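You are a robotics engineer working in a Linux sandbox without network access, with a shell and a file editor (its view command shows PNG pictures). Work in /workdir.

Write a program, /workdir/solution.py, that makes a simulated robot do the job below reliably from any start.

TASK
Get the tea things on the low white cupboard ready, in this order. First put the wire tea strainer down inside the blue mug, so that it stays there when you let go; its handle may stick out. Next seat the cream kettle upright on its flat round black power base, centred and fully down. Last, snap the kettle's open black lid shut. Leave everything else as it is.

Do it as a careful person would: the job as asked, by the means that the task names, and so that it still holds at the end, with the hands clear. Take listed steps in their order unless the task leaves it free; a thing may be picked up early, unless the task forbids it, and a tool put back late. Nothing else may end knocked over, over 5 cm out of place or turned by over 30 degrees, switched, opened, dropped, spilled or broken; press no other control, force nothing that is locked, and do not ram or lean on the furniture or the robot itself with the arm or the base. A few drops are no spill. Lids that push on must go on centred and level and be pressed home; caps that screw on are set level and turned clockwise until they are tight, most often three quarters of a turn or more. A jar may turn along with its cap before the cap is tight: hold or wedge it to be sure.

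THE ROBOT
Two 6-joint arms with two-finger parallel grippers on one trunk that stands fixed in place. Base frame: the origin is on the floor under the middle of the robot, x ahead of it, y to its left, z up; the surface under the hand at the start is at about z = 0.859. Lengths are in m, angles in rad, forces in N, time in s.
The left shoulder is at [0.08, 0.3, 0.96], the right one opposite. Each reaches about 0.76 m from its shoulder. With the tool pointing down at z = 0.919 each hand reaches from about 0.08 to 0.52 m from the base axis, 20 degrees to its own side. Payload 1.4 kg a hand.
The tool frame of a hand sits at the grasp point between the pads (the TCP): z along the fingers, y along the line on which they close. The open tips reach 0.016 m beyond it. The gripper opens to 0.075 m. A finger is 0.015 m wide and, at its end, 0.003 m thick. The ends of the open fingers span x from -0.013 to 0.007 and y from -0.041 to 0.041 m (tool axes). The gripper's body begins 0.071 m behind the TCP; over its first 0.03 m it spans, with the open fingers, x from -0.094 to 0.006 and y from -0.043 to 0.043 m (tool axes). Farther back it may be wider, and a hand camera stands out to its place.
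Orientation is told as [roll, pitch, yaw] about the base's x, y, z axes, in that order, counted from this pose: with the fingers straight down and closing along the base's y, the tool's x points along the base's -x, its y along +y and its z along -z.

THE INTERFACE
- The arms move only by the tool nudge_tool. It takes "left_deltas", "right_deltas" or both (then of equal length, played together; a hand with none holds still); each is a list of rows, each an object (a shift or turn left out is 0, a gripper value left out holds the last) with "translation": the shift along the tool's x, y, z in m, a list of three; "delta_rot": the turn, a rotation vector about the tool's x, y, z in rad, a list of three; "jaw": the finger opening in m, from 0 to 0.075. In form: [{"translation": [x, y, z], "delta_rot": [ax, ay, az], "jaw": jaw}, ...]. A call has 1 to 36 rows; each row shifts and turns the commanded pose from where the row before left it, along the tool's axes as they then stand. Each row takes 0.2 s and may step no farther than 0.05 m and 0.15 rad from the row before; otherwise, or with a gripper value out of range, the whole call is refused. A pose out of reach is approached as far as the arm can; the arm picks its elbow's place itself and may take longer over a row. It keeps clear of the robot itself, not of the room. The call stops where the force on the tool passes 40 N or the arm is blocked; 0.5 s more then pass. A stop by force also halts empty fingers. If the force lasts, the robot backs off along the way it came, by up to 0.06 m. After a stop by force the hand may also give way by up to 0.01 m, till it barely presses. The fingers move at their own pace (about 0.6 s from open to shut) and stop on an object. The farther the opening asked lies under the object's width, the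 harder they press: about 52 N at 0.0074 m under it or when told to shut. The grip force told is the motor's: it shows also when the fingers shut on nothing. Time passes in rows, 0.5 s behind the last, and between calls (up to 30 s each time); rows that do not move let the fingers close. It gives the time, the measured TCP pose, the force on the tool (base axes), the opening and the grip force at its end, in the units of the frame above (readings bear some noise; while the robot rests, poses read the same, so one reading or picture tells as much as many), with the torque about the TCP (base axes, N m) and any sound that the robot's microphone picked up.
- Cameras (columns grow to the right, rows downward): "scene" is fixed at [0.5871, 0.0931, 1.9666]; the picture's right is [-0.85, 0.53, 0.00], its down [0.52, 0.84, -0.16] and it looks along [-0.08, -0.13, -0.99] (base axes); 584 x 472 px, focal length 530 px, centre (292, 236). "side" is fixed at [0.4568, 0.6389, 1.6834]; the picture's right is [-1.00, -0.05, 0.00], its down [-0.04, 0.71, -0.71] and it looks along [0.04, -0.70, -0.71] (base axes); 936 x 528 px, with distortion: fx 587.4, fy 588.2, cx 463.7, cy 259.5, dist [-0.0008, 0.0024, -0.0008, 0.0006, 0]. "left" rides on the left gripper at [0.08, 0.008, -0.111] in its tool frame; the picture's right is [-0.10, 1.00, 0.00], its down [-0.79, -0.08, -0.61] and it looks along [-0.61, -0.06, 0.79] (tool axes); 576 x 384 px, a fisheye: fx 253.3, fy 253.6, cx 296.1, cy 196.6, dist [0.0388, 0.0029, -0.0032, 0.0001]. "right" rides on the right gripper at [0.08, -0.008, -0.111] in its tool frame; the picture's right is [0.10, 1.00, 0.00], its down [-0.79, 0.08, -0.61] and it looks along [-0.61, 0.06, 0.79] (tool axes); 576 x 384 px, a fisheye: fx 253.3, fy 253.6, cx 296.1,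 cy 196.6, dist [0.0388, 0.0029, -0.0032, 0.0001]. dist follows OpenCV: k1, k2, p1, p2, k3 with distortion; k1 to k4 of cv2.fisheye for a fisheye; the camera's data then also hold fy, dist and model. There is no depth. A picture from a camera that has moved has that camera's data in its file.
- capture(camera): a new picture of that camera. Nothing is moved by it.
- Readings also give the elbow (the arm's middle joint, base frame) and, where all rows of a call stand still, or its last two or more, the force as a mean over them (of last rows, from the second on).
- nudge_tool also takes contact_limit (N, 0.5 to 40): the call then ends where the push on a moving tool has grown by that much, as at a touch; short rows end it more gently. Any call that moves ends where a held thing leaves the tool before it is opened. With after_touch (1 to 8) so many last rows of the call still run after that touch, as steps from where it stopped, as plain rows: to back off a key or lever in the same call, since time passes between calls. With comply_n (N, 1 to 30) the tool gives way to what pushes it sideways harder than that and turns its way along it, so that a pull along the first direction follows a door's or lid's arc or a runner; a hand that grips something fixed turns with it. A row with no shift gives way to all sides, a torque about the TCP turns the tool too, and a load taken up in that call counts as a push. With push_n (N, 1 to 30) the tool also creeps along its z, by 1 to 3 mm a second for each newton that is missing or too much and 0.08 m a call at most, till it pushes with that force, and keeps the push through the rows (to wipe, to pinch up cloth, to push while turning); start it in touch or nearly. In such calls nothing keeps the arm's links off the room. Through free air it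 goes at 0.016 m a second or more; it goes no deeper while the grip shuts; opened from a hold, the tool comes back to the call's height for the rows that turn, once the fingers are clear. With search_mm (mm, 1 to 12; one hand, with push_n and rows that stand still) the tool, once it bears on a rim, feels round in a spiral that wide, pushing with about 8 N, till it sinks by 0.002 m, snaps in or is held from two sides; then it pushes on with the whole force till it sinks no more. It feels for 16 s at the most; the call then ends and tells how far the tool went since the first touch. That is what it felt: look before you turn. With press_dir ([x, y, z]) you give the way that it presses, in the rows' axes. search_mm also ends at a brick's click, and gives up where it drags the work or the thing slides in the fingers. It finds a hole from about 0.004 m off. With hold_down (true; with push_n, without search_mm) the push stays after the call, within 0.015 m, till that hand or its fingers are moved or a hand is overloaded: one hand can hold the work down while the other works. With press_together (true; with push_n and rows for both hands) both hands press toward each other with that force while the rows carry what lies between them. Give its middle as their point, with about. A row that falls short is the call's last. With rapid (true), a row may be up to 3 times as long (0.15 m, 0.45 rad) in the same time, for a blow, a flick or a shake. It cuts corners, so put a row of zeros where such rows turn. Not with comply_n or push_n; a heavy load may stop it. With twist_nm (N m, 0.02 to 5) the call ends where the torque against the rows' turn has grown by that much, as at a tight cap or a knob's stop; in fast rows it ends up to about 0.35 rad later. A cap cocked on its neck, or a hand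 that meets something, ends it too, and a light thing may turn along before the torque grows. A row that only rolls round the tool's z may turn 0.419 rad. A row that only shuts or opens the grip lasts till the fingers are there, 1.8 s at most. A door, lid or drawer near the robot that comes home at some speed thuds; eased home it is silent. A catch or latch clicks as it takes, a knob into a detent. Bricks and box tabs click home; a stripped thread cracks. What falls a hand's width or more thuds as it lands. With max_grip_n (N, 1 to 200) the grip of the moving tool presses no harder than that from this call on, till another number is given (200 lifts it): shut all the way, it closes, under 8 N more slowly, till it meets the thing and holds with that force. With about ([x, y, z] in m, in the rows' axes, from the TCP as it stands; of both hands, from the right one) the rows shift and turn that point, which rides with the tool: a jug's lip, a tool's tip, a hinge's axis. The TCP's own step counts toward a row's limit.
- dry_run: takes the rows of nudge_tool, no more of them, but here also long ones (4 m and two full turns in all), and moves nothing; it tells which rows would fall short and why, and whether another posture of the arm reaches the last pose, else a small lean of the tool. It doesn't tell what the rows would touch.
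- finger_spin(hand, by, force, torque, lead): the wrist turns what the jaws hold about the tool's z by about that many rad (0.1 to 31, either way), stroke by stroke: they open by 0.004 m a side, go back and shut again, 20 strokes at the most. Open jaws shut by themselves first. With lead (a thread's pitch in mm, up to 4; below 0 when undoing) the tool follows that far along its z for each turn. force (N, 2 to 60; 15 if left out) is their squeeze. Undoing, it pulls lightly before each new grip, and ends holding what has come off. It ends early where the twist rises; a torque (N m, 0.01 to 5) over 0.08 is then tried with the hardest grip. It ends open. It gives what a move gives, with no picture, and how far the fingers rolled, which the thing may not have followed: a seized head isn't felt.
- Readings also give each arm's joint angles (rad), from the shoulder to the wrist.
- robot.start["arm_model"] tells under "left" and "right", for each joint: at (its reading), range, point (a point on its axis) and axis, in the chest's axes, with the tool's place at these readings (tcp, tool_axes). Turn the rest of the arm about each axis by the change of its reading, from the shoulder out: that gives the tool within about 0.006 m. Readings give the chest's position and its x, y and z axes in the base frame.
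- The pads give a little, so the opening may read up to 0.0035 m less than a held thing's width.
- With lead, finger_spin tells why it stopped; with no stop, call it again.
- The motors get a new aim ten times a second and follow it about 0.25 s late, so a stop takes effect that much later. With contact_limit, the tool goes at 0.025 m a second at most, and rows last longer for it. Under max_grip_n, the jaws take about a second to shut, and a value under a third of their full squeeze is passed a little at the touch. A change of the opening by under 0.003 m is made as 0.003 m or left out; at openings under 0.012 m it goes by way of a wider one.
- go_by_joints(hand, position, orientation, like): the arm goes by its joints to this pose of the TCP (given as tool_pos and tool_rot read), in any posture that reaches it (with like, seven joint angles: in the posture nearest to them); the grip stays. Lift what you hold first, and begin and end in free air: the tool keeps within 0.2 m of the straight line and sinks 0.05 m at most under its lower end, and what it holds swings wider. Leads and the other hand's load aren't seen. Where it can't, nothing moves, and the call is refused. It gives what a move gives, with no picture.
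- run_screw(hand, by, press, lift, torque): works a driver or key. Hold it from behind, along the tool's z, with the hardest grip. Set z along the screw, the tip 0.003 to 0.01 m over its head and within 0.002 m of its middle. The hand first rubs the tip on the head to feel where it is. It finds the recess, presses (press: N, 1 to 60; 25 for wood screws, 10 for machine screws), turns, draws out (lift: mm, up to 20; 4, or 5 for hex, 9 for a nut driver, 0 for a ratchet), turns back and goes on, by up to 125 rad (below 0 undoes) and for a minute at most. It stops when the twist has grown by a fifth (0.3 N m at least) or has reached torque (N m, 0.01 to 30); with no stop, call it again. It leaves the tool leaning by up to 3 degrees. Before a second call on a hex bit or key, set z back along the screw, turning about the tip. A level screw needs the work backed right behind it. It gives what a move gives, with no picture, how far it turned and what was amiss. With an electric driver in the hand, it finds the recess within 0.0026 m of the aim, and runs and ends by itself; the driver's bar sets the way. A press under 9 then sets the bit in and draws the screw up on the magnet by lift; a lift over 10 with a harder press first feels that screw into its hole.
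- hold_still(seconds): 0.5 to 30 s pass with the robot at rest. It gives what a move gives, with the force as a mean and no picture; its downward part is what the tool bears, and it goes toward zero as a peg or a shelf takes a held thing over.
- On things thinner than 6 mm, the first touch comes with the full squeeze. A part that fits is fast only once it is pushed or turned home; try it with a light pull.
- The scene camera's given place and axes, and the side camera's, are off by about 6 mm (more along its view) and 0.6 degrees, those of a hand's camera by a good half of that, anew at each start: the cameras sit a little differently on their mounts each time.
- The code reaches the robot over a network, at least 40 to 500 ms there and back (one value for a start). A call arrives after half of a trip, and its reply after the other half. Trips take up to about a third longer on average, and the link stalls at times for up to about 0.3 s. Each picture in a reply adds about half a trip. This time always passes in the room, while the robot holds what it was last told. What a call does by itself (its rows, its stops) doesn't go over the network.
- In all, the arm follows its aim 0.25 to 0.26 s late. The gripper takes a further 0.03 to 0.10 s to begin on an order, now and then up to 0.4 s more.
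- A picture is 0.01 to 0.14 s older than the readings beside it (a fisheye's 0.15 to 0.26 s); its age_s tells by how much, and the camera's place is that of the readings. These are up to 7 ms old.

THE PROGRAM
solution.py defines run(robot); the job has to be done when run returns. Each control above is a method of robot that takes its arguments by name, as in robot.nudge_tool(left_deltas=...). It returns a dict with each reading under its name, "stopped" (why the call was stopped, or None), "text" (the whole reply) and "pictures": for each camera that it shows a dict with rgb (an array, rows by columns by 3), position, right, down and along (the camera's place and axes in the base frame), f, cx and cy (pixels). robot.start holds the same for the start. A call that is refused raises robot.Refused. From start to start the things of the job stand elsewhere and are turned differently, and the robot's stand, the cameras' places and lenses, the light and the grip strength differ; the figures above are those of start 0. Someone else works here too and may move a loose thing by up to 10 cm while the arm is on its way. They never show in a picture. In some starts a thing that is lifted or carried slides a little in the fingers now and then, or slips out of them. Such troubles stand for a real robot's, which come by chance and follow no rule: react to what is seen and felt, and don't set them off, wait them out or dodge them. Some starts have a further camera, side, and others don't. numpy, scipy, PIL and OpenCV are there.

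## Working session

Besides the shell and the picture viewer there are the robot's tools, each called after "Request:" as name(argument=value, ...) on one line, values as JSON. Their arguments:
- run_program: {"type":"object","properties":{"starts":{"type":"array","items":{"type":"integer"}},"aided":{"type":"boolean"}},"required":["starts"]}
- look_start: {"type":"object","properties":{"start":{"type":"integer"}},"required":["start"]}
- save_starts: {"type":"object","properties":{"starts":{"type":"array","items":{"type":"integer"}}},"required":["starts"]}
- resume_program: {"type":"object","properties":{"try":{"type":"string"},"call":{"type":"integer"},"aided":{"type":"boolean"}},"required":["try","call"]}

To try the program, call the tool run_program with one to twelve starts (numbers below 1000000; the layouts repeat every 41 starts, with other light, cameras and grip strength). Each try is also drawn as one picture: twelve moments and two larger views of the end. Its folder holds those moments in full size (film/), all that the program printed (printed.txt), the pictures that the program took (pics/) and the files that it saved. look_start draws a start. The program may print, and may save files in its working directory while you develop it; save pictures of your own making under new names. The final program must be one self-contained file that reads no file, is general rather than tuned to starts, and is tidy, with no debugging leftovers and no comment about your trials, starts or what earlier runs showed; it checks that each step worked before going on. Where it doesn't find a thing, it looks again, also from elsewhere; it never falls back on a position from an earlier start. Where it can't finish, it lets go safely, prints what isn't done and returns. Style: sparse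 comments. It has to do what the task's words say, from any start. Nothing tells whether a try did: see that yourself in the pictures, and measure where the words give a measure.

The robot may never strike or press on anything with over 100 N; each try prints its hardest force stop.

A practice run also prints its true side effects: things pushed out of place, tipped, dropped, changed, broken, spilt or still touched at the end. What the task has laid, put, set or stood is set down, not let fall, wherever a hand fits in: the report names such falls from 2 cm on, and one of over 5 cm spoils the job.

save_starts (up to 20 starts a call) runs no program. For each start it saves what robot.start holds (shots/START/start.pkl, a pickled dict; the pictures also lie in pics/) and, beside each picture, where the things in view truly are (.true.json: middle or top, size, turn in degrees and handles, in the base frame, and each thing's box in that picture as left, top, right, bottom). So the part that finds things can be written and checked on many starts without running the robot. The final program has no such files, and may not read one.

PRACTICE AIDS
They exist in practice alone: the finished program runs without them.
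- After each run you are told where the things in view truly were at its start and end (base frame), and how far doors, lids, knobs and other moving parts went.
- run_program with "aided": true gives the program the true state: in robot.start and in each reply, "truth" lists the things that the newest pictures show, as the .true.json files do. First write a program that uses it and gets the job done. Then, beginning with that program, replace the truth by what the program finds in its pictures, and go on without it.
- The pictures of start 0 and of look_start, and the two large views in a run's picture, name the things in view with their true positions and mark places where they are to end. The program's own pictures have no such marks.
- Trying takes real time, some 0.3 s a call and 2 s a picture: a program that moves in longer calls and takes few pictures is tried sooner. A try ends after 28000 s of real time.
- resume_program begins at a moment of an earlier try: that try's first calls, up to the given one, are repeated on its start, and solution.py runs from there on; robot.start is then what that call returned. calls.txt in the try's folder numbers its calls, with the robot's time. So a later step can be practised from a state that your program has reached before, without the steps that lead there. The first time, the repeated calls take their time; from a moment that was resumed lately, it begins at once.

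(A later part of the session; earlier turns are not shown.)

Request:
run_program(starts=[50,51,52,53,54,55,56,57,58,60])

```text
start 50: the program ran to its end; ended at 296 s after 222 calls; force stops 0; side effects: none; picture: runs/071_start50/film.png
truly, at the start (base frame, m): tea strainer middle [0.361, -0.194, 0.884], turned -93.0 degrees; mug top [0.556, -0.069, 0.867], turned -12.0 degrees; kettle middle [0.469, 0.07, 0.958], turned -180.0 degrees; kettle base top [0.563, 0.301, 0.877], turned -129.0 degrees; kettle lid middle [0.447, 0.069, 1.116], turned to 81.9 degrees (shut 0.0, open 82.0); kettle switch middle [0.445, 0.167, 0.882], turned to -0.0 degrees (shut 0.0, open 14.0); kettle base middle [0.563, 0.301, 0.871], turned -129.0 degrees; blender speed dial middle [0.427, -0.29, 0.945], turned to 0.0 degrees (shut 0.0, open 120.0); left cupboard door middle [0.317, 0.204, 0.67], turned to 0.0 degrees (shut 0.0, open 108.0); blender middle [0.52, -0.29, 0.935], turned -90.0 degrees; blender jug middle [0.52, -0.315, 1.113], turned -90.0 degrees; right cupboard door middle [0.317, -0.244, 0.67], turned to 0.0 degrees (shut 0.0, open 108.0); kettle base cord middle [0.719, 0.143, 0.889]; mug middle [0.574, -0.073, 0.907], turned -12.0 degrees; blender lid middle [0.52, -0.29, 1.222], turned -90.0 degrees; kettle base plug middle [0.778, 0.11, 1.02], turned -90.0 degrees
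truly, at the end (base frame, m): tea strainer middle [0.576, -0.057, 0.952], turned -152.0 degrees; mug top [0.561, -0.064, 0.867], turned -16.0 degrees; kettle middle [0.532, 0.301, 0.974], turned 179.0 degrees; kettle base top [0.564, 0.302, 0.877], turned -127.0 degrees; kettle lid middle [0.56, 0.3, 1.075], turned to -0.0 degrees (shut 0.0, open 82.0); blender speed dial middle [0.427, -0.29, 0.945], turned to 0.0 degrees (shut 0.0, open 120.0); blender jug middle [0.52, -0.315, 1.113], turned -90.0 degrees; blender lid middle [0.52, -0.29, 1.222], turned -90.0 degrees; kettle switch middle [0.511, 0.398, 0.898], turned to 0.0 degrees (shut 0.0, open 14.0); blender middle [0.52, -0.29, 0.935], turned -90.0 degrees; kettle base middle [0.564, 0.302, 0.871], turned -127.0 degrees
truly, parts that move: kettle lid turns from 0 (shut) to 82 (open) degrees: 81.9 at the start, -0 to 81.9 on the way, -0 at the end; kettle switch turns from 0 (shut) to 14 (open) degrees: -0 at the start, -0 to -0 on the way, 0 at the end; blender speed dial turns from 0 (shut) to 120 (open) degrees: 0 at the start, 0 to 0 on the way, 0 at the end; left cupboard door turns from 0 (shut) to 108 (open) degrees: 0 at the start, 0 to 0 on the way, 0 at the end; right cupboard door turns from 0 (shut) to 108 (open) degrees: 0 at the start, 0 to 0 on the way, 0 at the end
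Done: looking round.
Trying again: the strainer isn't where it was.
Done: strainer in the mug.
Trying again: the kettle can't be carried on: it has slipped in the fingers.
Trying again: the kettle can't be carried on: it has slipped in the fingers.
Done: kettle on its base.
Done: lid shut.
Done: last check.

start 51: the program ran to its end; ended at 245 s after 52 calls; force stops 0; side effects: tea strainer on the floor; picture: runs/071_start51/film.png
truly, at the start (base frame, m): tea strainer middle [0.48, -0.277, 0.884], turned 95.0 degrees; mug top [0.602, -0.197, 0.867], turned -3.0 degrees; kettle middle [0.565, 0.018, 0.958], turned -179.0 degrees; kettle base top [0.745, 0.144, 0.877], turned 152.0 degrees; kettle lid middle [0.543, 0.017, 1.116], turned to 82.0 degrees (shut 0.0, open 82.0); kettle switch middle [0.54, 0.114, 0.882], turned to 0.0 degrees (shut 0.0, open 14.0); left cupboard door middle [0.417, 0.154, 0.67], turned to 0.0 degrees (shut 0.0, open 108.0); blender speed dial middle [0.527, -0.34, 0.945], turned to 0.0 degrees (shut 0.0, open 120.0); right cupboard door middle [0.417, -0.294, 0.67], turned to 0.0 degrees (shut 0.0, open 108.0); blender middle [0.62, -0.34, 0.935], turned -90.0 degrees; blender drive middle [0.62, -0.34, 1.006], turned to 0.0 degrees (shut 0.0, open 180.0); kettle base middle [0.745, 0.144, 0.872], turned 152.0 degrees; blender jug middle [0.62, -0.365, 1.113], turned -90.0 degrees; mug middle [0.62, -0.198, 0.907], turned -3.0 degrees
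truly, at the end (base frame, m): tea strainer middle [0.294, -0.189, 0.024], turned -51.0 degrees; mug top [0.602, -0.197, 0.867], turned -3.0 degrees; kettle middle [0.565, 0.018, 0.958], turned -179.0 degrees; kettle base top [0.745, 0.144, 0.877], turned 152.0 degrees; kettle lid middle [0.543, 0.017, 1.116], turned to 82.0 degrees (shut 0.0, open 82.0); blender speed dial middle [0.527, -0.34, 0.945], turned to 0.0 degrees (shut 0.0, open 120.0); blender jug middle [0.62, -0.365, 1.113], turned -90.0 degrees; blender lid middle [0.62, -0.34, 1.222], turned -90.0 degrees; blender drive middle [0.62, -0.34, 1.006], turned to 0.0 degrees (shut 0.0, open 180.0); blender middle [0.62, -0.34, 0.935], turned -90.0 degrees; mug middle [0.62, -0.198, 0.907], turned -3.0 degrees
truly, parts that move: kettle lid turns from 0 (shut) to 82 (open) degrees: 82 at the start, 82 to 82 on the way, 82 at the end; kettle switch turns from 0 (shut) to 14 (open) degrees: 0 at the start, 0 to 0 on the way, 0 at the end; left cupboard door turns from 0 (shut) to 108 (open) degrees: 0 at the start, 0 to 0 on the way, 0 at the end; blender speed dial turns from 0 (shut) to 120 (open) degrees: 0 at the start, 0 to 0 on the way, 0 at the end; right cupboard door turns from 0 (shut) to 108 (open) degrees: 0 at the start, 0 to 0 on the way, -0 at the end; blender drive turns from 0 (shut) to 180 (open) degrees: 0 at the start, 0 to 0 on the way, 0 at the end
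Done: looking round.
Trying again: the right hand was stopped: stopped in row 10 (right hand): the held thing left the tool; the commanded pose is now the measured one.
Trying again: the strainer is out of reach.
Trying again: the strainer is out of reach.
Trying again: the strainer is out of reach.
Trying again: the strainer is out of reach.
Trying again: the strainer is out of reach.
Stopped: the strainer isn't in the mug. Not done: strainer in the mug, kettle on its base, lid shut, last check.

start 52: the program ran to its end; ended at 209 s after 139 calls; force stops 0; side effects: none; picture: runs/071_start52/film.png
truly, at the start (base frame, m): tea strainer middle [0.44, -0.18, 0.884], turned -90.0 degrees; mug top [0.611, -0.189, 0.867], turned 98.0 degrees; kettle middle [0.516, 0.019, 0.958], turned -180.0 degrees; kettle base top [0.692, 0.142, 0.877], turned 108.0 degrees; kettle lid middle [0.494, 0.018, 1.116], turned to 82.0 degrees (shut 0.0, open 82.0); blender speed dial middle [0.477, -0.34, 0.945], turned to 0.0 degrees (shut 0.0, open 120.0); kettle switch middle [0.492, 0.115, 0.882], turned to 0.0 degrees (shut 0.0, open 14.0); right cupboard door middle [0.367, -0.294, 0.67], turned to 0.0 degrees (shut 0.0, open 108.0); left cupboard door middle [0.367, 0.154, 0.67], turned to 0.0 degrees (shut 0.0, open 108.0); blender middle [0.57, -0.34, 0.935], turned -90.0 degrees; mug middle [0.608, -0.171, 0.907], turned 98.0 degrees; kettle base middle [0.692, 0.142, 0.871], turned 108.0 degrees; blender jug middle [0.57, -0.365, 1.113], turned -90.0 degrees; kettle base cord middle [0.701, 0.053, 0.905]; blender lid middle [0.57, -0.34, 1.222], turned -90.0 degrees
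truly, at the end (base frame, m): tea strainer middle [0.623, -0.187, 0.952], turned -180.0 degrees; mug top [0.607, -0.186, 0.867], turned 94.0 degrees; kettle middle [0.66, 0.15, 0.974], turned 167.0 degrees; kettle base top [0.694, 0.143, 0.877], turned 108.0 degrees; kettle lid middle [0.687, 0.144, 1.075], turned to -0.0 degrees (shut 0.0, open 82.0); blender speed dial middle [0.477, -0.34, 0.945], turned to 0.0 degrees (shut 0.0, open 120.0); blender jug middle [0.57, -0.365, 1.113], turned -90.0 degrees; blender lid middle [0.57, -0.34, 1.222], turned -90.0 degrees; blender middle [0.57, -0.34, 0.935], turned -90.0 degrees; kettle switch middle [0.657, 0.25, 0.898], turned to 0.0 degrees (shut 0.0, open 14.0)
truly, parts that move: kettle lid turns from 0 (shut) to 82 (open) degrees: 82 at the start, -0 to 82 on the way, -0 at the end; blender speed dial turns from 0 (shut) to 120 (open) degrees: 0 at the start, 0 to 0 on the way, 0 at the end; kettle switch turns from 0 (shut) to 14 (open) degrees: 0 at the start, 0 to 0 on the way, 0 at the end; right cupboard door turns from 0 (shut) to 108 (open) degrees: 0 at the start, 0 to 0 on the way, 0 at the end; left cupboard door turns from 0 (shut) to 108 (open) degrees: 0 at the start, 0 to 0 on the way, 0 at the end
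Done: looking round.
Done: strainer in the mug.
Done: kettle on its base.
Done: lid shut.
Done: last check.

start 53: the program ran to its end; ended at 891 s after 728 calls; force stops 0; side effects: none; picture: runs/071_start53/film.png
truly, at the start (base frame, m): tea strainer middle [0.47, -0.205, 0.884], turned 97.0 degrees; mug top [0.644, -0.118, 0.867], turned -166.0 degrees; kettle middle [0.569, 0.07, 0.958], turned -180.0 degrees; kettle base top [0.767, 0.226, 0.866], turned -75.0 degrees; kettle lid middle [0.547, 0.069, 1.116], turned to 81.9 degrees (shut 0.0, open 82.0); blender speed dial middle [0.527, -0.29, 0.945], turned to 0.0 degrees (shut 0.0, open 120.0); kettle switch middle [0.545, 0.167, 0.882], turned to -0.0 degrees (shut 0.0, open 14.0); right cupboard door middle [0.417, -0.244, 0.67], turned to 0.0 degrees (shut 0.0, open 108.0); blender middle [0.62, -0.29, 0.935], turned -90.0 degrees; left cupboard door middle [0.417, 0.204, 0.67], turned to 0.0 degrees (shut 0.0, open 108.0); blender drive middle [0.62, -0.29, 1.006], turned to 0.0 degrees (shut 0.0, open 180.0); blender jug middle [0.62, -0.315, 1.113], turned -90.0 degrees; mug middle [0.627, -0.122, 0.907], turned -166.0 degrees; kettle base middle [0.767, 0.226, 0.871], turned -75.0 degrees; blender lid middle [0.62, -0.29, 1.222], turned -90.0 degrees; kettle base cord middle [0.776, 0.122, 0.906]
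truly, at the end (base frame, m): tea strainer middle [0.666, -0.116, 0.952], turned -158.0 degrees; mug top [0.643, -0.119, 0.867], turned -168.0 degrees; kettle middle [0.768, 0.267, 0.981], turned 174.0 degrees; kettle base top [0.8, 0.26, 0.866], turned -84.0 degrees; kettle lid middle [0.747, 0.268, 1.139], turned to 81.9 degrees (shut 0.0, open 82.0); blender speed dial middle [0.527, -0.29, 0.945], turned to 0.0 degrees (shut 0.0, open 120.0); blender jug middle [0.62, -0.315, 1.113], turned -90.0 degrees; blender lid middle [0.62, -0.29, 1.222], turned -90.0 degrees; blender drive middle [0.62, -0.29, 1.006], turned to 0.0 degrees (shut 0.0, open 180.0); blender middle [0.62, -0.29, 0.935], turned -90.0 degrees
truly, parts that move: kettle lid turns from 0 (shut) to 82 (open) degrees: 81.9 at the start, 81.7 to 82 on the way, 81.9 at the end; blender speed dial turns from 0 (shut) to 120 (open) degrees: 0 at the start, 0 to 0 on the way, 0 at the end; kettle switch turns from 0 (shut) to 14 (open) degrees: -0 at the start, -0 to -0 on the way, 0 at the end; right cupboard door turns from 0 (shut) to 108 (open) degrees: 0 at the start, 0 to 0 on the way, 0 at the end; left cupboard door turns from 0 (shut) to 108 (open) degrees: 0 at the start, 0 to 0 on the way, 0 at the end; blender drive turns from 0 (shut) to 180 (open) degrees: 0 at the start, 0 to 0 on the way, 0 at the end
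Done: looking round.
Done: strainer in the mug.
Trying again: the base has moved.
Stopped: the kettle isn't seated on its base. Not done: kettle on its base, lid shut, last check.

start 54: the program ran to its end; ended at 226 s after 145 calls; force stops 0; side effects: none; picture: runs/071_start54/film.png
truly, at the start (base frame, m): tea strainer middle [0.469, -0.296, 0.884], turned -77.0 degrees; mug top [0.598, -0.23, 0.867], turned 94.0 degrees; kettle middle [0.568, -0.031, 0.958], turned 180.0 degrees; kettle base top [0.725, 0.082, 0.877], turned 161.0 degrees; kettle lid middle [0.546, -0.031, 1.116], turned to 82.0 degrees (shut 0.0, open 82.0); blender speed dial middle [0.527, -0.39, 0.945], turned to 0.0 degrees (shut 0.0, open 120.0); kettle switch middle [0.544, 0.066, 0.882], turned to 0.0 degrees (shut 0.0, open 14.0); left cupboard door middle [0.417, 0.104, 0.67], turned to 0.0 degrees (shut 0.0, open 108.0); right cupboard door middle [0.417, -0.344, 0.67], turned to 0.0 degrees (shut 0.0, open 108.0); blender middle [0.62, -0.39, 0.935], turned -90.0 degrees; blender drive middle [0.62, -0.39, 1.006], turned to 0.0 degrees (shut 0.0, open 180.0); kettle base middle [0.725, 0.082, 0.871], turned 161.0 degrees; blender jug middle [0.62, -0.415, 1.113], turned -90.0 degrees; mug middle [0.597, -0.212, 0.907], turned 94.0 degrees
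truly, at the end (base frame, m): tea strainer middle [0.617, -0.227, 0.952], turned -169.0 degrees; mug top [0.601, -0.23, 0.867], turned 98.0 degrees; kettle middle [0.695, 0.091, 0.974], turned 162.0 degrees; kettle base top [0.725, 0.082, 0.877], turned 161.0 degrees; kettle lid middle [0.721, 0.082, 1.075], turned to -0.0 degrees (shut 0.0, open 82.0); blender speed dial middle [0.527, -0.39, 0.945], turned to 0.0 degrees (shut 0.0, open 120.0); blender jug middle [0.62, -0.415, 1.113], turned -90.0 degrees; blender lid middle [0.62, -0.39, 1.222], turned -90.0 degrees; blender drive middle [0.62, -0.39, 1.006], turned to 0.0 degrees (shut 0.0, open 180.0); blender middle [0.62, -0.39, 0.935], turned -90.0 degrees; mug middle [0.599, -0.212, 0.907], turned 98.0 degrees
truly, parts that move: kettle lid turns from 0 (shut) to 82 (open) degrees: 82 at the start, -0 to 82 on the way, -0 at the end; blender speed dial turns from 0 (shut) to 120 (open) degrees: 0 at the start, 0 to 0 on the way, 0 at the end; kettle switch turns from 0 (shut) to 14 (open) degrees: 0 at the start, 0 to 0 on the way, 0 at the end; left cupboard door turns from 0 (shut) to 108 (open) degrees: 0 at the start, 0 to 0 on the way, 0 at the end; right cupboard door turns from 0 (shut) to 108 (open) degrees: 0 at the start, 0 to 0 on the way, 0 at the end; blender drive turns from 0 (shut) to 180 (open) degrees: 0 at the start, 0 to 0 on the way, 0 at the end
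Done: looking round.
Done: strainer in the mug.
Done: kettle on its base.
Done: lid shut.
Done: last check.

start 55: the program ran to its end; ended at 199 s after 143 calls; force stops 0; side effects: none; picture: runs/071_start55/film.png
truly, at the start (base frame, m): tea strainer middle [0.44, -0.18, 0.884], turned -90.0 degrees; mug top [0.554, -0.15, 0.867], turned -105.0 degrees; kettle middle [0.517, 0.019, 0.958], turned 180.0 degrees; kettle base top [0.678, 0.134, 0.877], turned -55.0 degrees; kettle lid middle [0.495, 0.018, 1.116], turned to 82.0 degrees (shut 0.0, open 82.0); blender speed dial middle [0.477, -0.34, 0.945], turned to 0.0 degrees (shut 0.0, open 120.0); kettle switch middle [0.493, 0.115, 0.882], turned to 0.0 degrees (shut 0.0, open 14.0); right cupboard door middle [0.367, -0.294, 0.67], turned to 0.0 degrees (shut 0.0, open 108.0); left cupboard door middle [0.367, 0.154, 0.67], turned to 0.0 degrees (shut 0.0, open 108.0); blender middle [0.57, -0.34, 0.935], turned -90.0 degrees; mug middle [0.549, -0.167, 0.907], turned -105.0 degrees; blender drive middle [0.57, -0.34, 1.006], turned to 0.0 degrees (shut 0.0, open 180.0); kettle base middle [0.678, 0.134, 0.871], turned -55.0 degrees; blender jug middle [0.57, -0.365, 1.113], turned -90.0 degrees; blender lid middle [0.57, -0.34, 1.222], turned -90.0 degrees
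truly, at the end (base frame, m): tea strainer middle [0.579, -0.138, 0.957], turned -160.0 degrees; mug top [0.563, -0.144, 0.867], turned -106.0 degrees; kettle middle [0.646, 0.143, 0.974], turned 166.0 degrees; kettle base top [0.678, 0.134, 0.877], turned -54.0 degrees; kettle lid middle [0.673, 0.136, 1.075], turned to -0.0 degrees (shut 0.0, open 82.0); blender speed dial middle [0.477, -0.34, 0.945], turned to 0.0 degrees (shut 0.0, open 120.0); blender jug middle [0.57, -0.365, 1.113], turned -90.0 degrees; blender lid middle [0.57, -0.34, 1.222], turned -90.0 degrees; blender drive middle [0.57, -0.34, 1.006], turned to 0.0 degrees (shut 0.0, open 180.0); blender middle [0.57, -0.34, 0.935], turned -90.0 degrees; mug middle [0.558, -0.161, 0.907], turned -106.0 degrees; kettle switch middle [0.647, 0.242, 0.898], turned to 0.0 degrees (shut 0.0, open 14.0)
truly, parts that move: kettle lid turns from 0 (shut) to 82 (open) degrees: 82 at the start, -0 to 82 on the way, -0 at the end; blender speed dial turns from 0 (shut) to 120 (open) degrees: 0 at the start, 0 to 0 on the way, 0 at the end; kettle switch turns from 0 (shut) to 14 (open) degrees: 0 at the start, 0 to 0 on the way, 0 at the end; right cupboard door turns from 0 (shut) to 108 (open) degrees: 0 at the start, 0 to 0 on the way, 0 at the end; left cupboard door turns from 0 (shut) to 108 (open) degrees: 0 at the start, 0 to 0 on the way, 0 at the end; blender drive turns from 0 (shut) to 180 (open) degrees: 0 at the start, 0 to 0 on the way, 0 at the end
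Done: looking round.
Done: strainer in the mug.
Done: kettle on its base.
Done: lid shut.
Done: last check.

start 56: the program ran to its end; ended at 308 s after 219 calls; force stops 0; side effects: none; picture: runs/071_start56/film.png
truly, at the start (base frame, m): tea strainer middle [0.44, -0.18, 0.884], turned -90.0 degrees; mug top [0.593, -0.181, 0.867], turned -161.0 degrees; kettle middle [0.519, 0.015, 0.958], turned -4.0 degrees; kettle base top [0.624, 0.295, 0.877], turned -75.0 degrees; kettle lid middle [0.541, 0.014, 1.116], turned to 81.9 degrees (shut 0.0, open 82.0); blender speed dial middle [0.477, -0.34, 0.945], turned to 0.0 degrees (shut 0.0, open 120.0); right cupboard door middle [0.367, -0.294, 0.67], turned to 0.0 degrees (shut 0.0, open 108.0); kettle base middle [0.624, 0.295, 0.871], turned -75.0 degrees; left cupboard door middle [0.367, 0.154, 0.67], turned to 0.0 degrees (shut 0.0, open 108.0); blender middle [0.57, -0.34, 0.935], turned -90.0 degrees; blender drive middle [0.57, -0.34, 1.006], turned to 0.0 degrees (shut 0.0, open 180.0); mug middle [0.576, -0.187, 0.907], turned -161.0 degrees; kettle switch middle [0.537, -0.083, 0.882], turned to -0.0 degrees (shut 0.0, open 14.0); blender jug middle [0.57, -0.365, 1.113], turned -90.0 degrees; kettle base cord middle [0.78, 0.178, 0.903]; blender lid middle [0.57, -0.34, 1.222], turned -90.0 degrees
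truly, at the end (base frame, m): tea strainer middle [0.615, -0.185, 0.952], turned 172.0 degrees; mug top [0.594, -0.182, 0.867], turned -161.0 degrees; kettle middle [0.59, 0.297, 0.974], turned 178.0 degrees; kettle base top [0.624, 0.295, 0.877], turned -75.0 degrees; kettle lid middle [0.618, 0.296, 1.075], turned to -0.0 degrees (shut 0.0, open 82.0); blender speed dial middle [0.477, -0.34, 0.945], turned to 0.0 degrees (shut 0.0, open 120.0); blender jug middle [0.57, -0.365, 1.113], turned -90.0 degrees; blender lid middle [0.57, -0.34, 1.222], turned -90.0 degrees; blender drive middle [0.57, -0.34, 1.006], turned to 0.0 degrees (shut 0.0, open 180.0); kettle switch middle [0.569, 0.394, 0.898], turned to 0.0 degrees (shut 0.0, open 14.0); blender middle [0.57, -0.34, 0.935], turned -90.0 degrees; kettle base middle [0.624, 0.295, 0.871], turned -75.0 degrees; mug middle [0.577, -0.187, 0.907], turned -161.0 degrees
truly, parts that move: kettle lid turns from 0 (shut) to 82 (open) degrees: 81.9 at the start, -0 to 82 on the way, -0 at the end; blender speed dial turns from 0 (shut) to 120 (open) degrees: 0 at the start, 0 to 0 on the way, 0 at the end; right cupboard door turns from 0 (shut) to 108 (open) degrees: 0 at the start, 0 to 0 on the way, 0 at the end; left cupboard door turns from 0 (shut) to 108 (open) degrees: 0 at the start, 0 to 0 on the way, 0 at the end; blender drive turns from 0 (shut) to 180 (open) degrees: 0 at the start, 0 to 0 on the way, 0 at the end; kettle switch turns from 0 (shut) to 14 (open) degrees: -0 at the start, -0 to -0 on the way, 0 at the end
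Done: looking round.
Trying again: the strainer isn't in the fingers.
Done: strainer in the mug.
Done: kettle on its base.
Done: lid shut.
Done: last check.

start 57: the program ran to its end; ended at 255 s after 175 calls; force stops 0; side effects: none; picture: runs/071_start57/film.png
truly, at the start (base frame, m): tea strainer middle [0.36, -0.168, 0.884], turned 91.0 degrees; mug top [0.551, -0.093, 0.867], turned 150.0 degrees; kettle middle [0.467, 0.069, 0.958], turned 180.0 degrees; kettle base top [0.628, 0.184, 0.877], turned 22.0 degrees; kettle lid middle [0.445, 0.069, 1.116], turned to 82.0 degrees (shut 0.0, open 82.0); blender speed dial middle [0.427, -0.29, 0.945], turned to 0.0 degrees (shut 0.0, open 120.0); kettle switch middle [0.444, 0.166, 0.882], turned to 0.0 degrees (shut 0.0, open 14.0); blender middle [0.52, -0.29, 0.935], turned -90.0 degrees; right cupboard door middle [0.317, -0.244, 0.67], turned to 0.0 degrees (shut 0.0, open 108.0); left cupboard door middle [0.317, 0.204, 0.67], turned to 0.0 degrees (shut 0.0, open 108.0); kettle base middle [0.628, 0.184, 0.871], turned 22.0 degrees; blender jug middle [0.52, -0.315, 1.113], turned -90.0 degrees; mug middle [0.535, -0.084, 0.907], turned 150.0 degrees; kettle base cord middle [0.704, 0.205, 0.902]; blender lid middle [0.52, -0.29, 1.222], turned -90.0 degrees; blender cord middle [0.712, -0.19, 0.889]
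truly, at the end (base frame, m): tea strainer middle [0.575, -0.09, 0.956], turned -156.0 degrees; mug top [0.559, -0.097, 0.867], turned 155.0 degrees; kettle middle [0.6, 0.19, 0.974], turned 165.0 degrees; kettle base top [0.629, 0.184, 0.877], turned 21.0 degrees; kettle lid middle [0.627, 0.182, 1.075], turned to -0.0 degrees (shut 0.0, open 82.0); blender jug middle [0.52, -0.315, 1.113], turned -90.0 degrees; blender speed dial middle [0.427, -0.29, 0.945], turned to 0.7 degrees (shut 0.0, open 120.0); blender lid middle [0.52, -0.29, 1.222], turned -90.0 degrees; blender middle [0.52, -0.29, 0.935], turned -90.0 degrees; kettle switch middle [0.602, 0.29, 0.898], turned to 0.0 degrees (shut 0.0, open 14.0)
truly, parts that move: kettle lid turns from 0 (shut) to 82 (open) degrees: 82 at the start, -0 to 82 on the way, -0 at the end; blender speed dial turns from 0 (shut) to 120 (open) degrees: 0 at the start, 0 to 0.8 on the way, 0.7 at the end; kettle switch turns from 0 (shut) to 14 (open) degrees: 0 at the start, 0 to 0 on the way, 0 at the end; right cupboard door turns from 0 (shut) to 108 (open) degrees: 0 at the start, 0 to 0 on the way, 0 at the end; left cupboard door turns from 0 (shut) to 108 (open) degrees: 0 at the start, 0 to 0 on the way, 0 at the end
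Done: looking round.
Done: strainer in the mug.
Trying again: the kettle can't be carried on: stopped (left hand): the held thing left the tool; the commanded pose is now the measured one.
Done: kettle on its base.
Done: lid shut.
Done: last check.

start 58: the program ran to its end; ended at 211 s after 160 calls; force stops 0; side effects: none; picture: runs/071_start58/film.png
truly, at the start (base frame, m): tea strainer middle [0.421, -0.186, 0.884], turned 80.0 degrees; mug top [0.606, -0.144, 0.867], turned -123.0 degrees; kettle middle [0.519, 0.02, 0.958], turned -180.0 degrees; kettle base top [0.615, 0.273, 0.877], turned -127.0 degrees; kettle lid middle [0.497, 0.019, 1.116], turned to 81.9 degrees (shut 0.0, open 82.0); blender speed dial middle [0.477, -0.34, 0.945], turned to 0.0 degrees (shut 0.0, open 120.0); kettle switch middle [0.495, 0.117, 0.882], turned to -0.0 degrees (shut 0.0, open 14.0); kettle base middle [0.615, 0.273, 0.871], turned -127.0 degrees; right cupboard door middle [0.367, -0.294, 0.67], turned to 0.0 degrees (shut 0.0, open 108.0); left cupboard door middle [0.367, 0.154, 0.67], turned to 0.0 degrees (shut 0.0, open 108.0); blender middle [0.57, -0.34, 0.935], turned -90.0 degrees; blender drive middle [0.57, -0.34, 1.006], turned to 0.0 degrees (shut 0.0, open 180.0); mug middle [0.596, -0.159, 0.907], turned -123.0 degrees; blender jug middle [0.57, -0.365, 1.113], turned -90.0 degrees; kettle base cord middle [0.767, 0.106, 0.889]; blender lid middle [0.57, -0.34, 1.222], turned -90.0 degrees
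truly, at the end (base frame, m): tea strainer middle [0.627, -0.137, 0.952], turned -169.0 degrees; mug top [0.611, -0.14, 0.867], turned -131.0 degrees; kettle middle [0.582, 0.274, 0.974], turned 177.0 degrees; kettle lid middle [0.61, 0.272, 1.075], turned to -0.0 degrees (shut 0.0, open 82.0); blender speed dial middle [0.477, -0.34, 0.945], turned to 0.0 degrees (shut 0.0, open 120.0); blender jug middle [0.57, -0.365, 1.113], turned -90.0 degrees; blender lid middle [0.57, -0.34, 1.222], turned -90.0 degrees; blender drive middle [0.57, -0.34, 1.006], turned to 0.0 degrees (shut 0.0, open 180.0); blender middle [0.57, -0.34, 0.935], turned -90.0 degrees; kettle switch middle [0.562, 0.372, 0.898], turned to 0.0 degrees (shut 0.0, open 14.0); kettle base middle [0.615, 0.273, 0.871], turned -127.0 degrees
truly, parts that move: kettle lid turns from 0 (shut) to 82 (open) degrees: 81.9 at the start, -0 to 82 on the way, -0 at the end; blender speed dial turns from 0 (shut) to 120 (open) degrees: 0 at the start, 0 to 0 on the way, 0 at the end; kettle switch turns from 0 (shut) to 14 (open) degrees: -0 at the start, -0 to -0 on the way, 0 at the end; right cupboard door turns from 0 (shut) to 108 (open) degrees: 0 at the start, 0 to 0 on the way, 0 at the end; left cupboard door turns from 0 (shut) to 108 (open) degrees: 0 at the start, 0 to 0 on the way, 0 at the end; blender drive turns from 0 (shut) to 180 (open) degrees: 0 at the start, 0 to 0 on the way, 0 at the end
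Done: looking round.
Done: strainer in the mug.
Done: kettle on its base.
Done: lid shut.
Done: last check.

start 60: the program ran to its end; ended at 329 s after 201 calls; force stops 0; side effects: none; picture: runs/071_start60/film.png
truly, at the start (base frame, m): tea strainer middle [0.364, -0.14, 0.884], turned -99.0 degrees; mug top [0.508, -0.085, 0.867], turned -131.0 degrees; kettle middle [0.469, 0.07, 0.958], turned -180.0 degrees; kettle base top [0.584, 0.302, 0.877], turned -40.0 degrees; kettle lid middle [0.447, 0.069, 1.116], turned to 81.9 degrees (shut 0.0, open 82.0); blender speed dial middle [0.427, -0.29, 0.945], turned to 0.0 degrees (shut 0.0, open 120.0); kettle switch middle [0.445, 0.167, 0.882], turned to -0.0 degrees (shut 0.0, open 14.0); kettle base middle [0.584, 0.302, 0.871], turned -40.0 degrees; blender middle [0.52, -0.29, 0.935], turned -90.0 degrees; right cupboard door middle [0.317, -0.244, 0.67], turned to 0.0 degrees (shut 0.0, open 108.0); blender drive middle [0.52, -0.29, 1.006], turned to 0.0 degrees (shut 0.0, open 180.0); left cupboard door middle [0.317, 0.204, 0.67], turned to 0.0 degrees (shut 0.0, open 108.0); mug middle [0.496, -0.099, 0.907], turned -131.0 degrees; blender jug middle [0.52, -0.315, 1.113], turned -90.0 degrees; kettle base cord middle [0.72, 0.238, 0.91]; blender lid middle [0.52, -0.29, 1.222], turned -90.0 degrees
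truly, at the end (base frame, m): tea strainer middle [0.523, -0.08, 0.952], turned -161.0 degrees; mug top [0.508, -0.085, 0.867], turned -131.0 degrees; kettle middle [0.55, 0.299, 0.974], turned -179.0 degrees; kettle base top [0.584, 0.302, 0.877], turned -40.0 degrees; kettle lid middle [0.578, 0.299, 1.075], turned to -0.0 degrees (shut 0.0, open 82.0); blender jug middle [0.52, -0.315, 1.113], turned -90.0 degrees; blender speed dial middle [0.427, -0.29, 0.945], turned to 0.0 degrees (shut 0.0, open 120.0); blender lid middle [0.52, -0.29, 1.222], turned -90.0 degrees; blender drive middle [0.52, -0.29, 1.006], turned to 0.0 degrees (shut 0.0, open 180.0); blender middle [0.52, -0.29, 0.935], turned -90.0 degrees; kettle base middle [0.584, 0.302, 0.871], turned -40.0 degrees
truly, parts that move: kettle lid turns from 0 (shut) to 82 (open) degrees: 81.9 at the start, -0 to 81.9 on the way, -0 at the end; blender speed dial turns from 0 (shut) to 120 (open) degrees: 0 at the start, 0 to 0 on the way, 0 at the end; kettle switch turns from 0 (shut) to 14 (open) degrees: -0 at the start, -0 to -0 on the way, 0 at the end; right cupboard door turns from 0 (shut) to 108 (open) degrees: 0 at the start, 0 to 0 on the way, 0 at the end; blender drive turns from 0 (shut) to 180 (open) degrees: 0 at the start, 0 to 0 on the way, 0 at the end; left cupboard door turns from 0 (shut) to 108 (open) degrees: 0 at the start, 0 to 0 on the way, 0 at the end
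Done: looking round.
Done: strainer in the mug.
Trying again: the kettle isn't where it was.
Done: kettle on its base.
Done: lid shut.
Done: last check.
```

View /workdir/runs/071_start51/film.png

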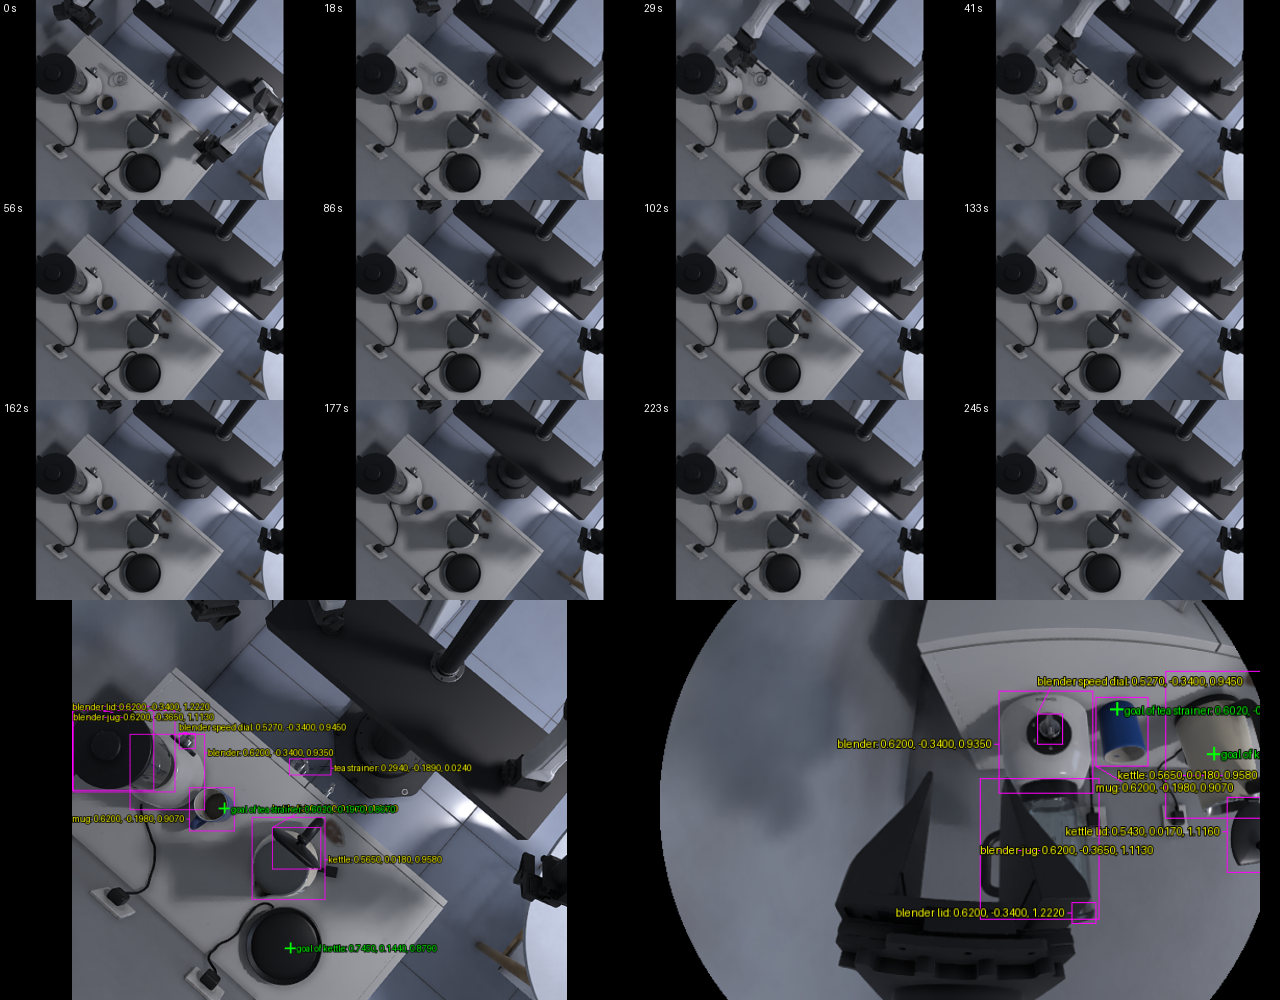

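```bash
cd /workdir; cp solution.py keep/solution_071.py; cat runs/071_start51/calls.txt | cut -c1-220 | head -60; ls runs/071_start51 runs/071_start51/film runs/071_start51/pics
```

```text
1 0.2 s capture
2 11.8 s nudge_tool
3 14.1 s nudge_tool
4 15.8 s nudge_tool
5 18.0 s nudge_tool
6 18.3 s capture
7 23.8 s nudge_tool
8 25.2 s hold_still
9 25.5 s capture
10 28.1 s nudge_tool
11 29.4 s hold_still
12 29.8 s capture
13 32.4 s nudge_tool
14 33.4 s nudge_tool
15 34.5 s nudge_tool
16 35.8 s nudge_tool
17 36.8 s nudge_tool
18 37.9 s nudge_tool
19 39.1 s nudge_tool
20 41.0 s nudge_tool
21 42.3 s hold_still
22 42.6 s capture
23 48.5 s nudge_tool
24 49.5 s go_by_joints
25 50.9 s nudge_tool
26 52.4 s nudge_tool
27 56.0 s nudge_tool
28 56.3 s capture
29 57.8 s capture
30 71.6 s capture
31 86.0 s capture
32 87.5 s capture
33 100.8 s capture
34 102.4 s capture
35 117.0 s capture
36 118.6 s capture
37 132.6 s capture
38 146.6 s capture
39 148.1 s capture
40 161.9 s capture
41 175.1 s capture
42 176.6 s capture
43 188.8 s capture
44 204.9 s nudge_tool
45 206.2 s hold_still
46 206.6 s capture
47 222.9 s nudge_tool
48 225.0 s nudge_tool
49 226.3 s hold_still
50 226.7 s capture
51 244.4 s nudge_tool
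52 244.8 s capture
runs/071_start51:
calls.txt
film
film.png
pics
printed.txt
solution.py

runs/071_start51/film:
00_0s.png
01_18s.png
02_29s.png
03_41s.png
04_56s.png
05_86s.png
06_102s.png
07_133s.png
08_162s.png
09_177s.png
10_223s.png
11_245s.png

runs/071_start51/pics:
000_left.json
000_left.png
000_right.json
000_right.png
000_scene.json
000_scene.png
000_side.json
000_side.png
001_scene.json
001_scene.png
008_scene.json
008_scene.png
012_right.json
012_right.png
016_right.json
016_right.png
028_right.json
028_right.png
036_scene.json
036_scene.png
037_scene.json
037_scene.png
038_scene.json
038_scene.png
039_scene.json
039_scene.png
040_scene.json
040_scene.png
041_scene.json
041_scene.png
042_scene.json
042_scene.png
043_scene.json
043_scene.png
044_scene.json
044_scene.png
045_scene.json
045_scene.png
046_scene.json
046_scene.png
047_scene.json
047_scene.png
048_scene.json
048_scene.png
049_scene.json
049_scene.png
050_scene.json
050_scene.png
051_scene.json
051_scene.png
055_right.json
055_right.png
060_left.json
060_left.png
063_scene.json
063_scene.png
```

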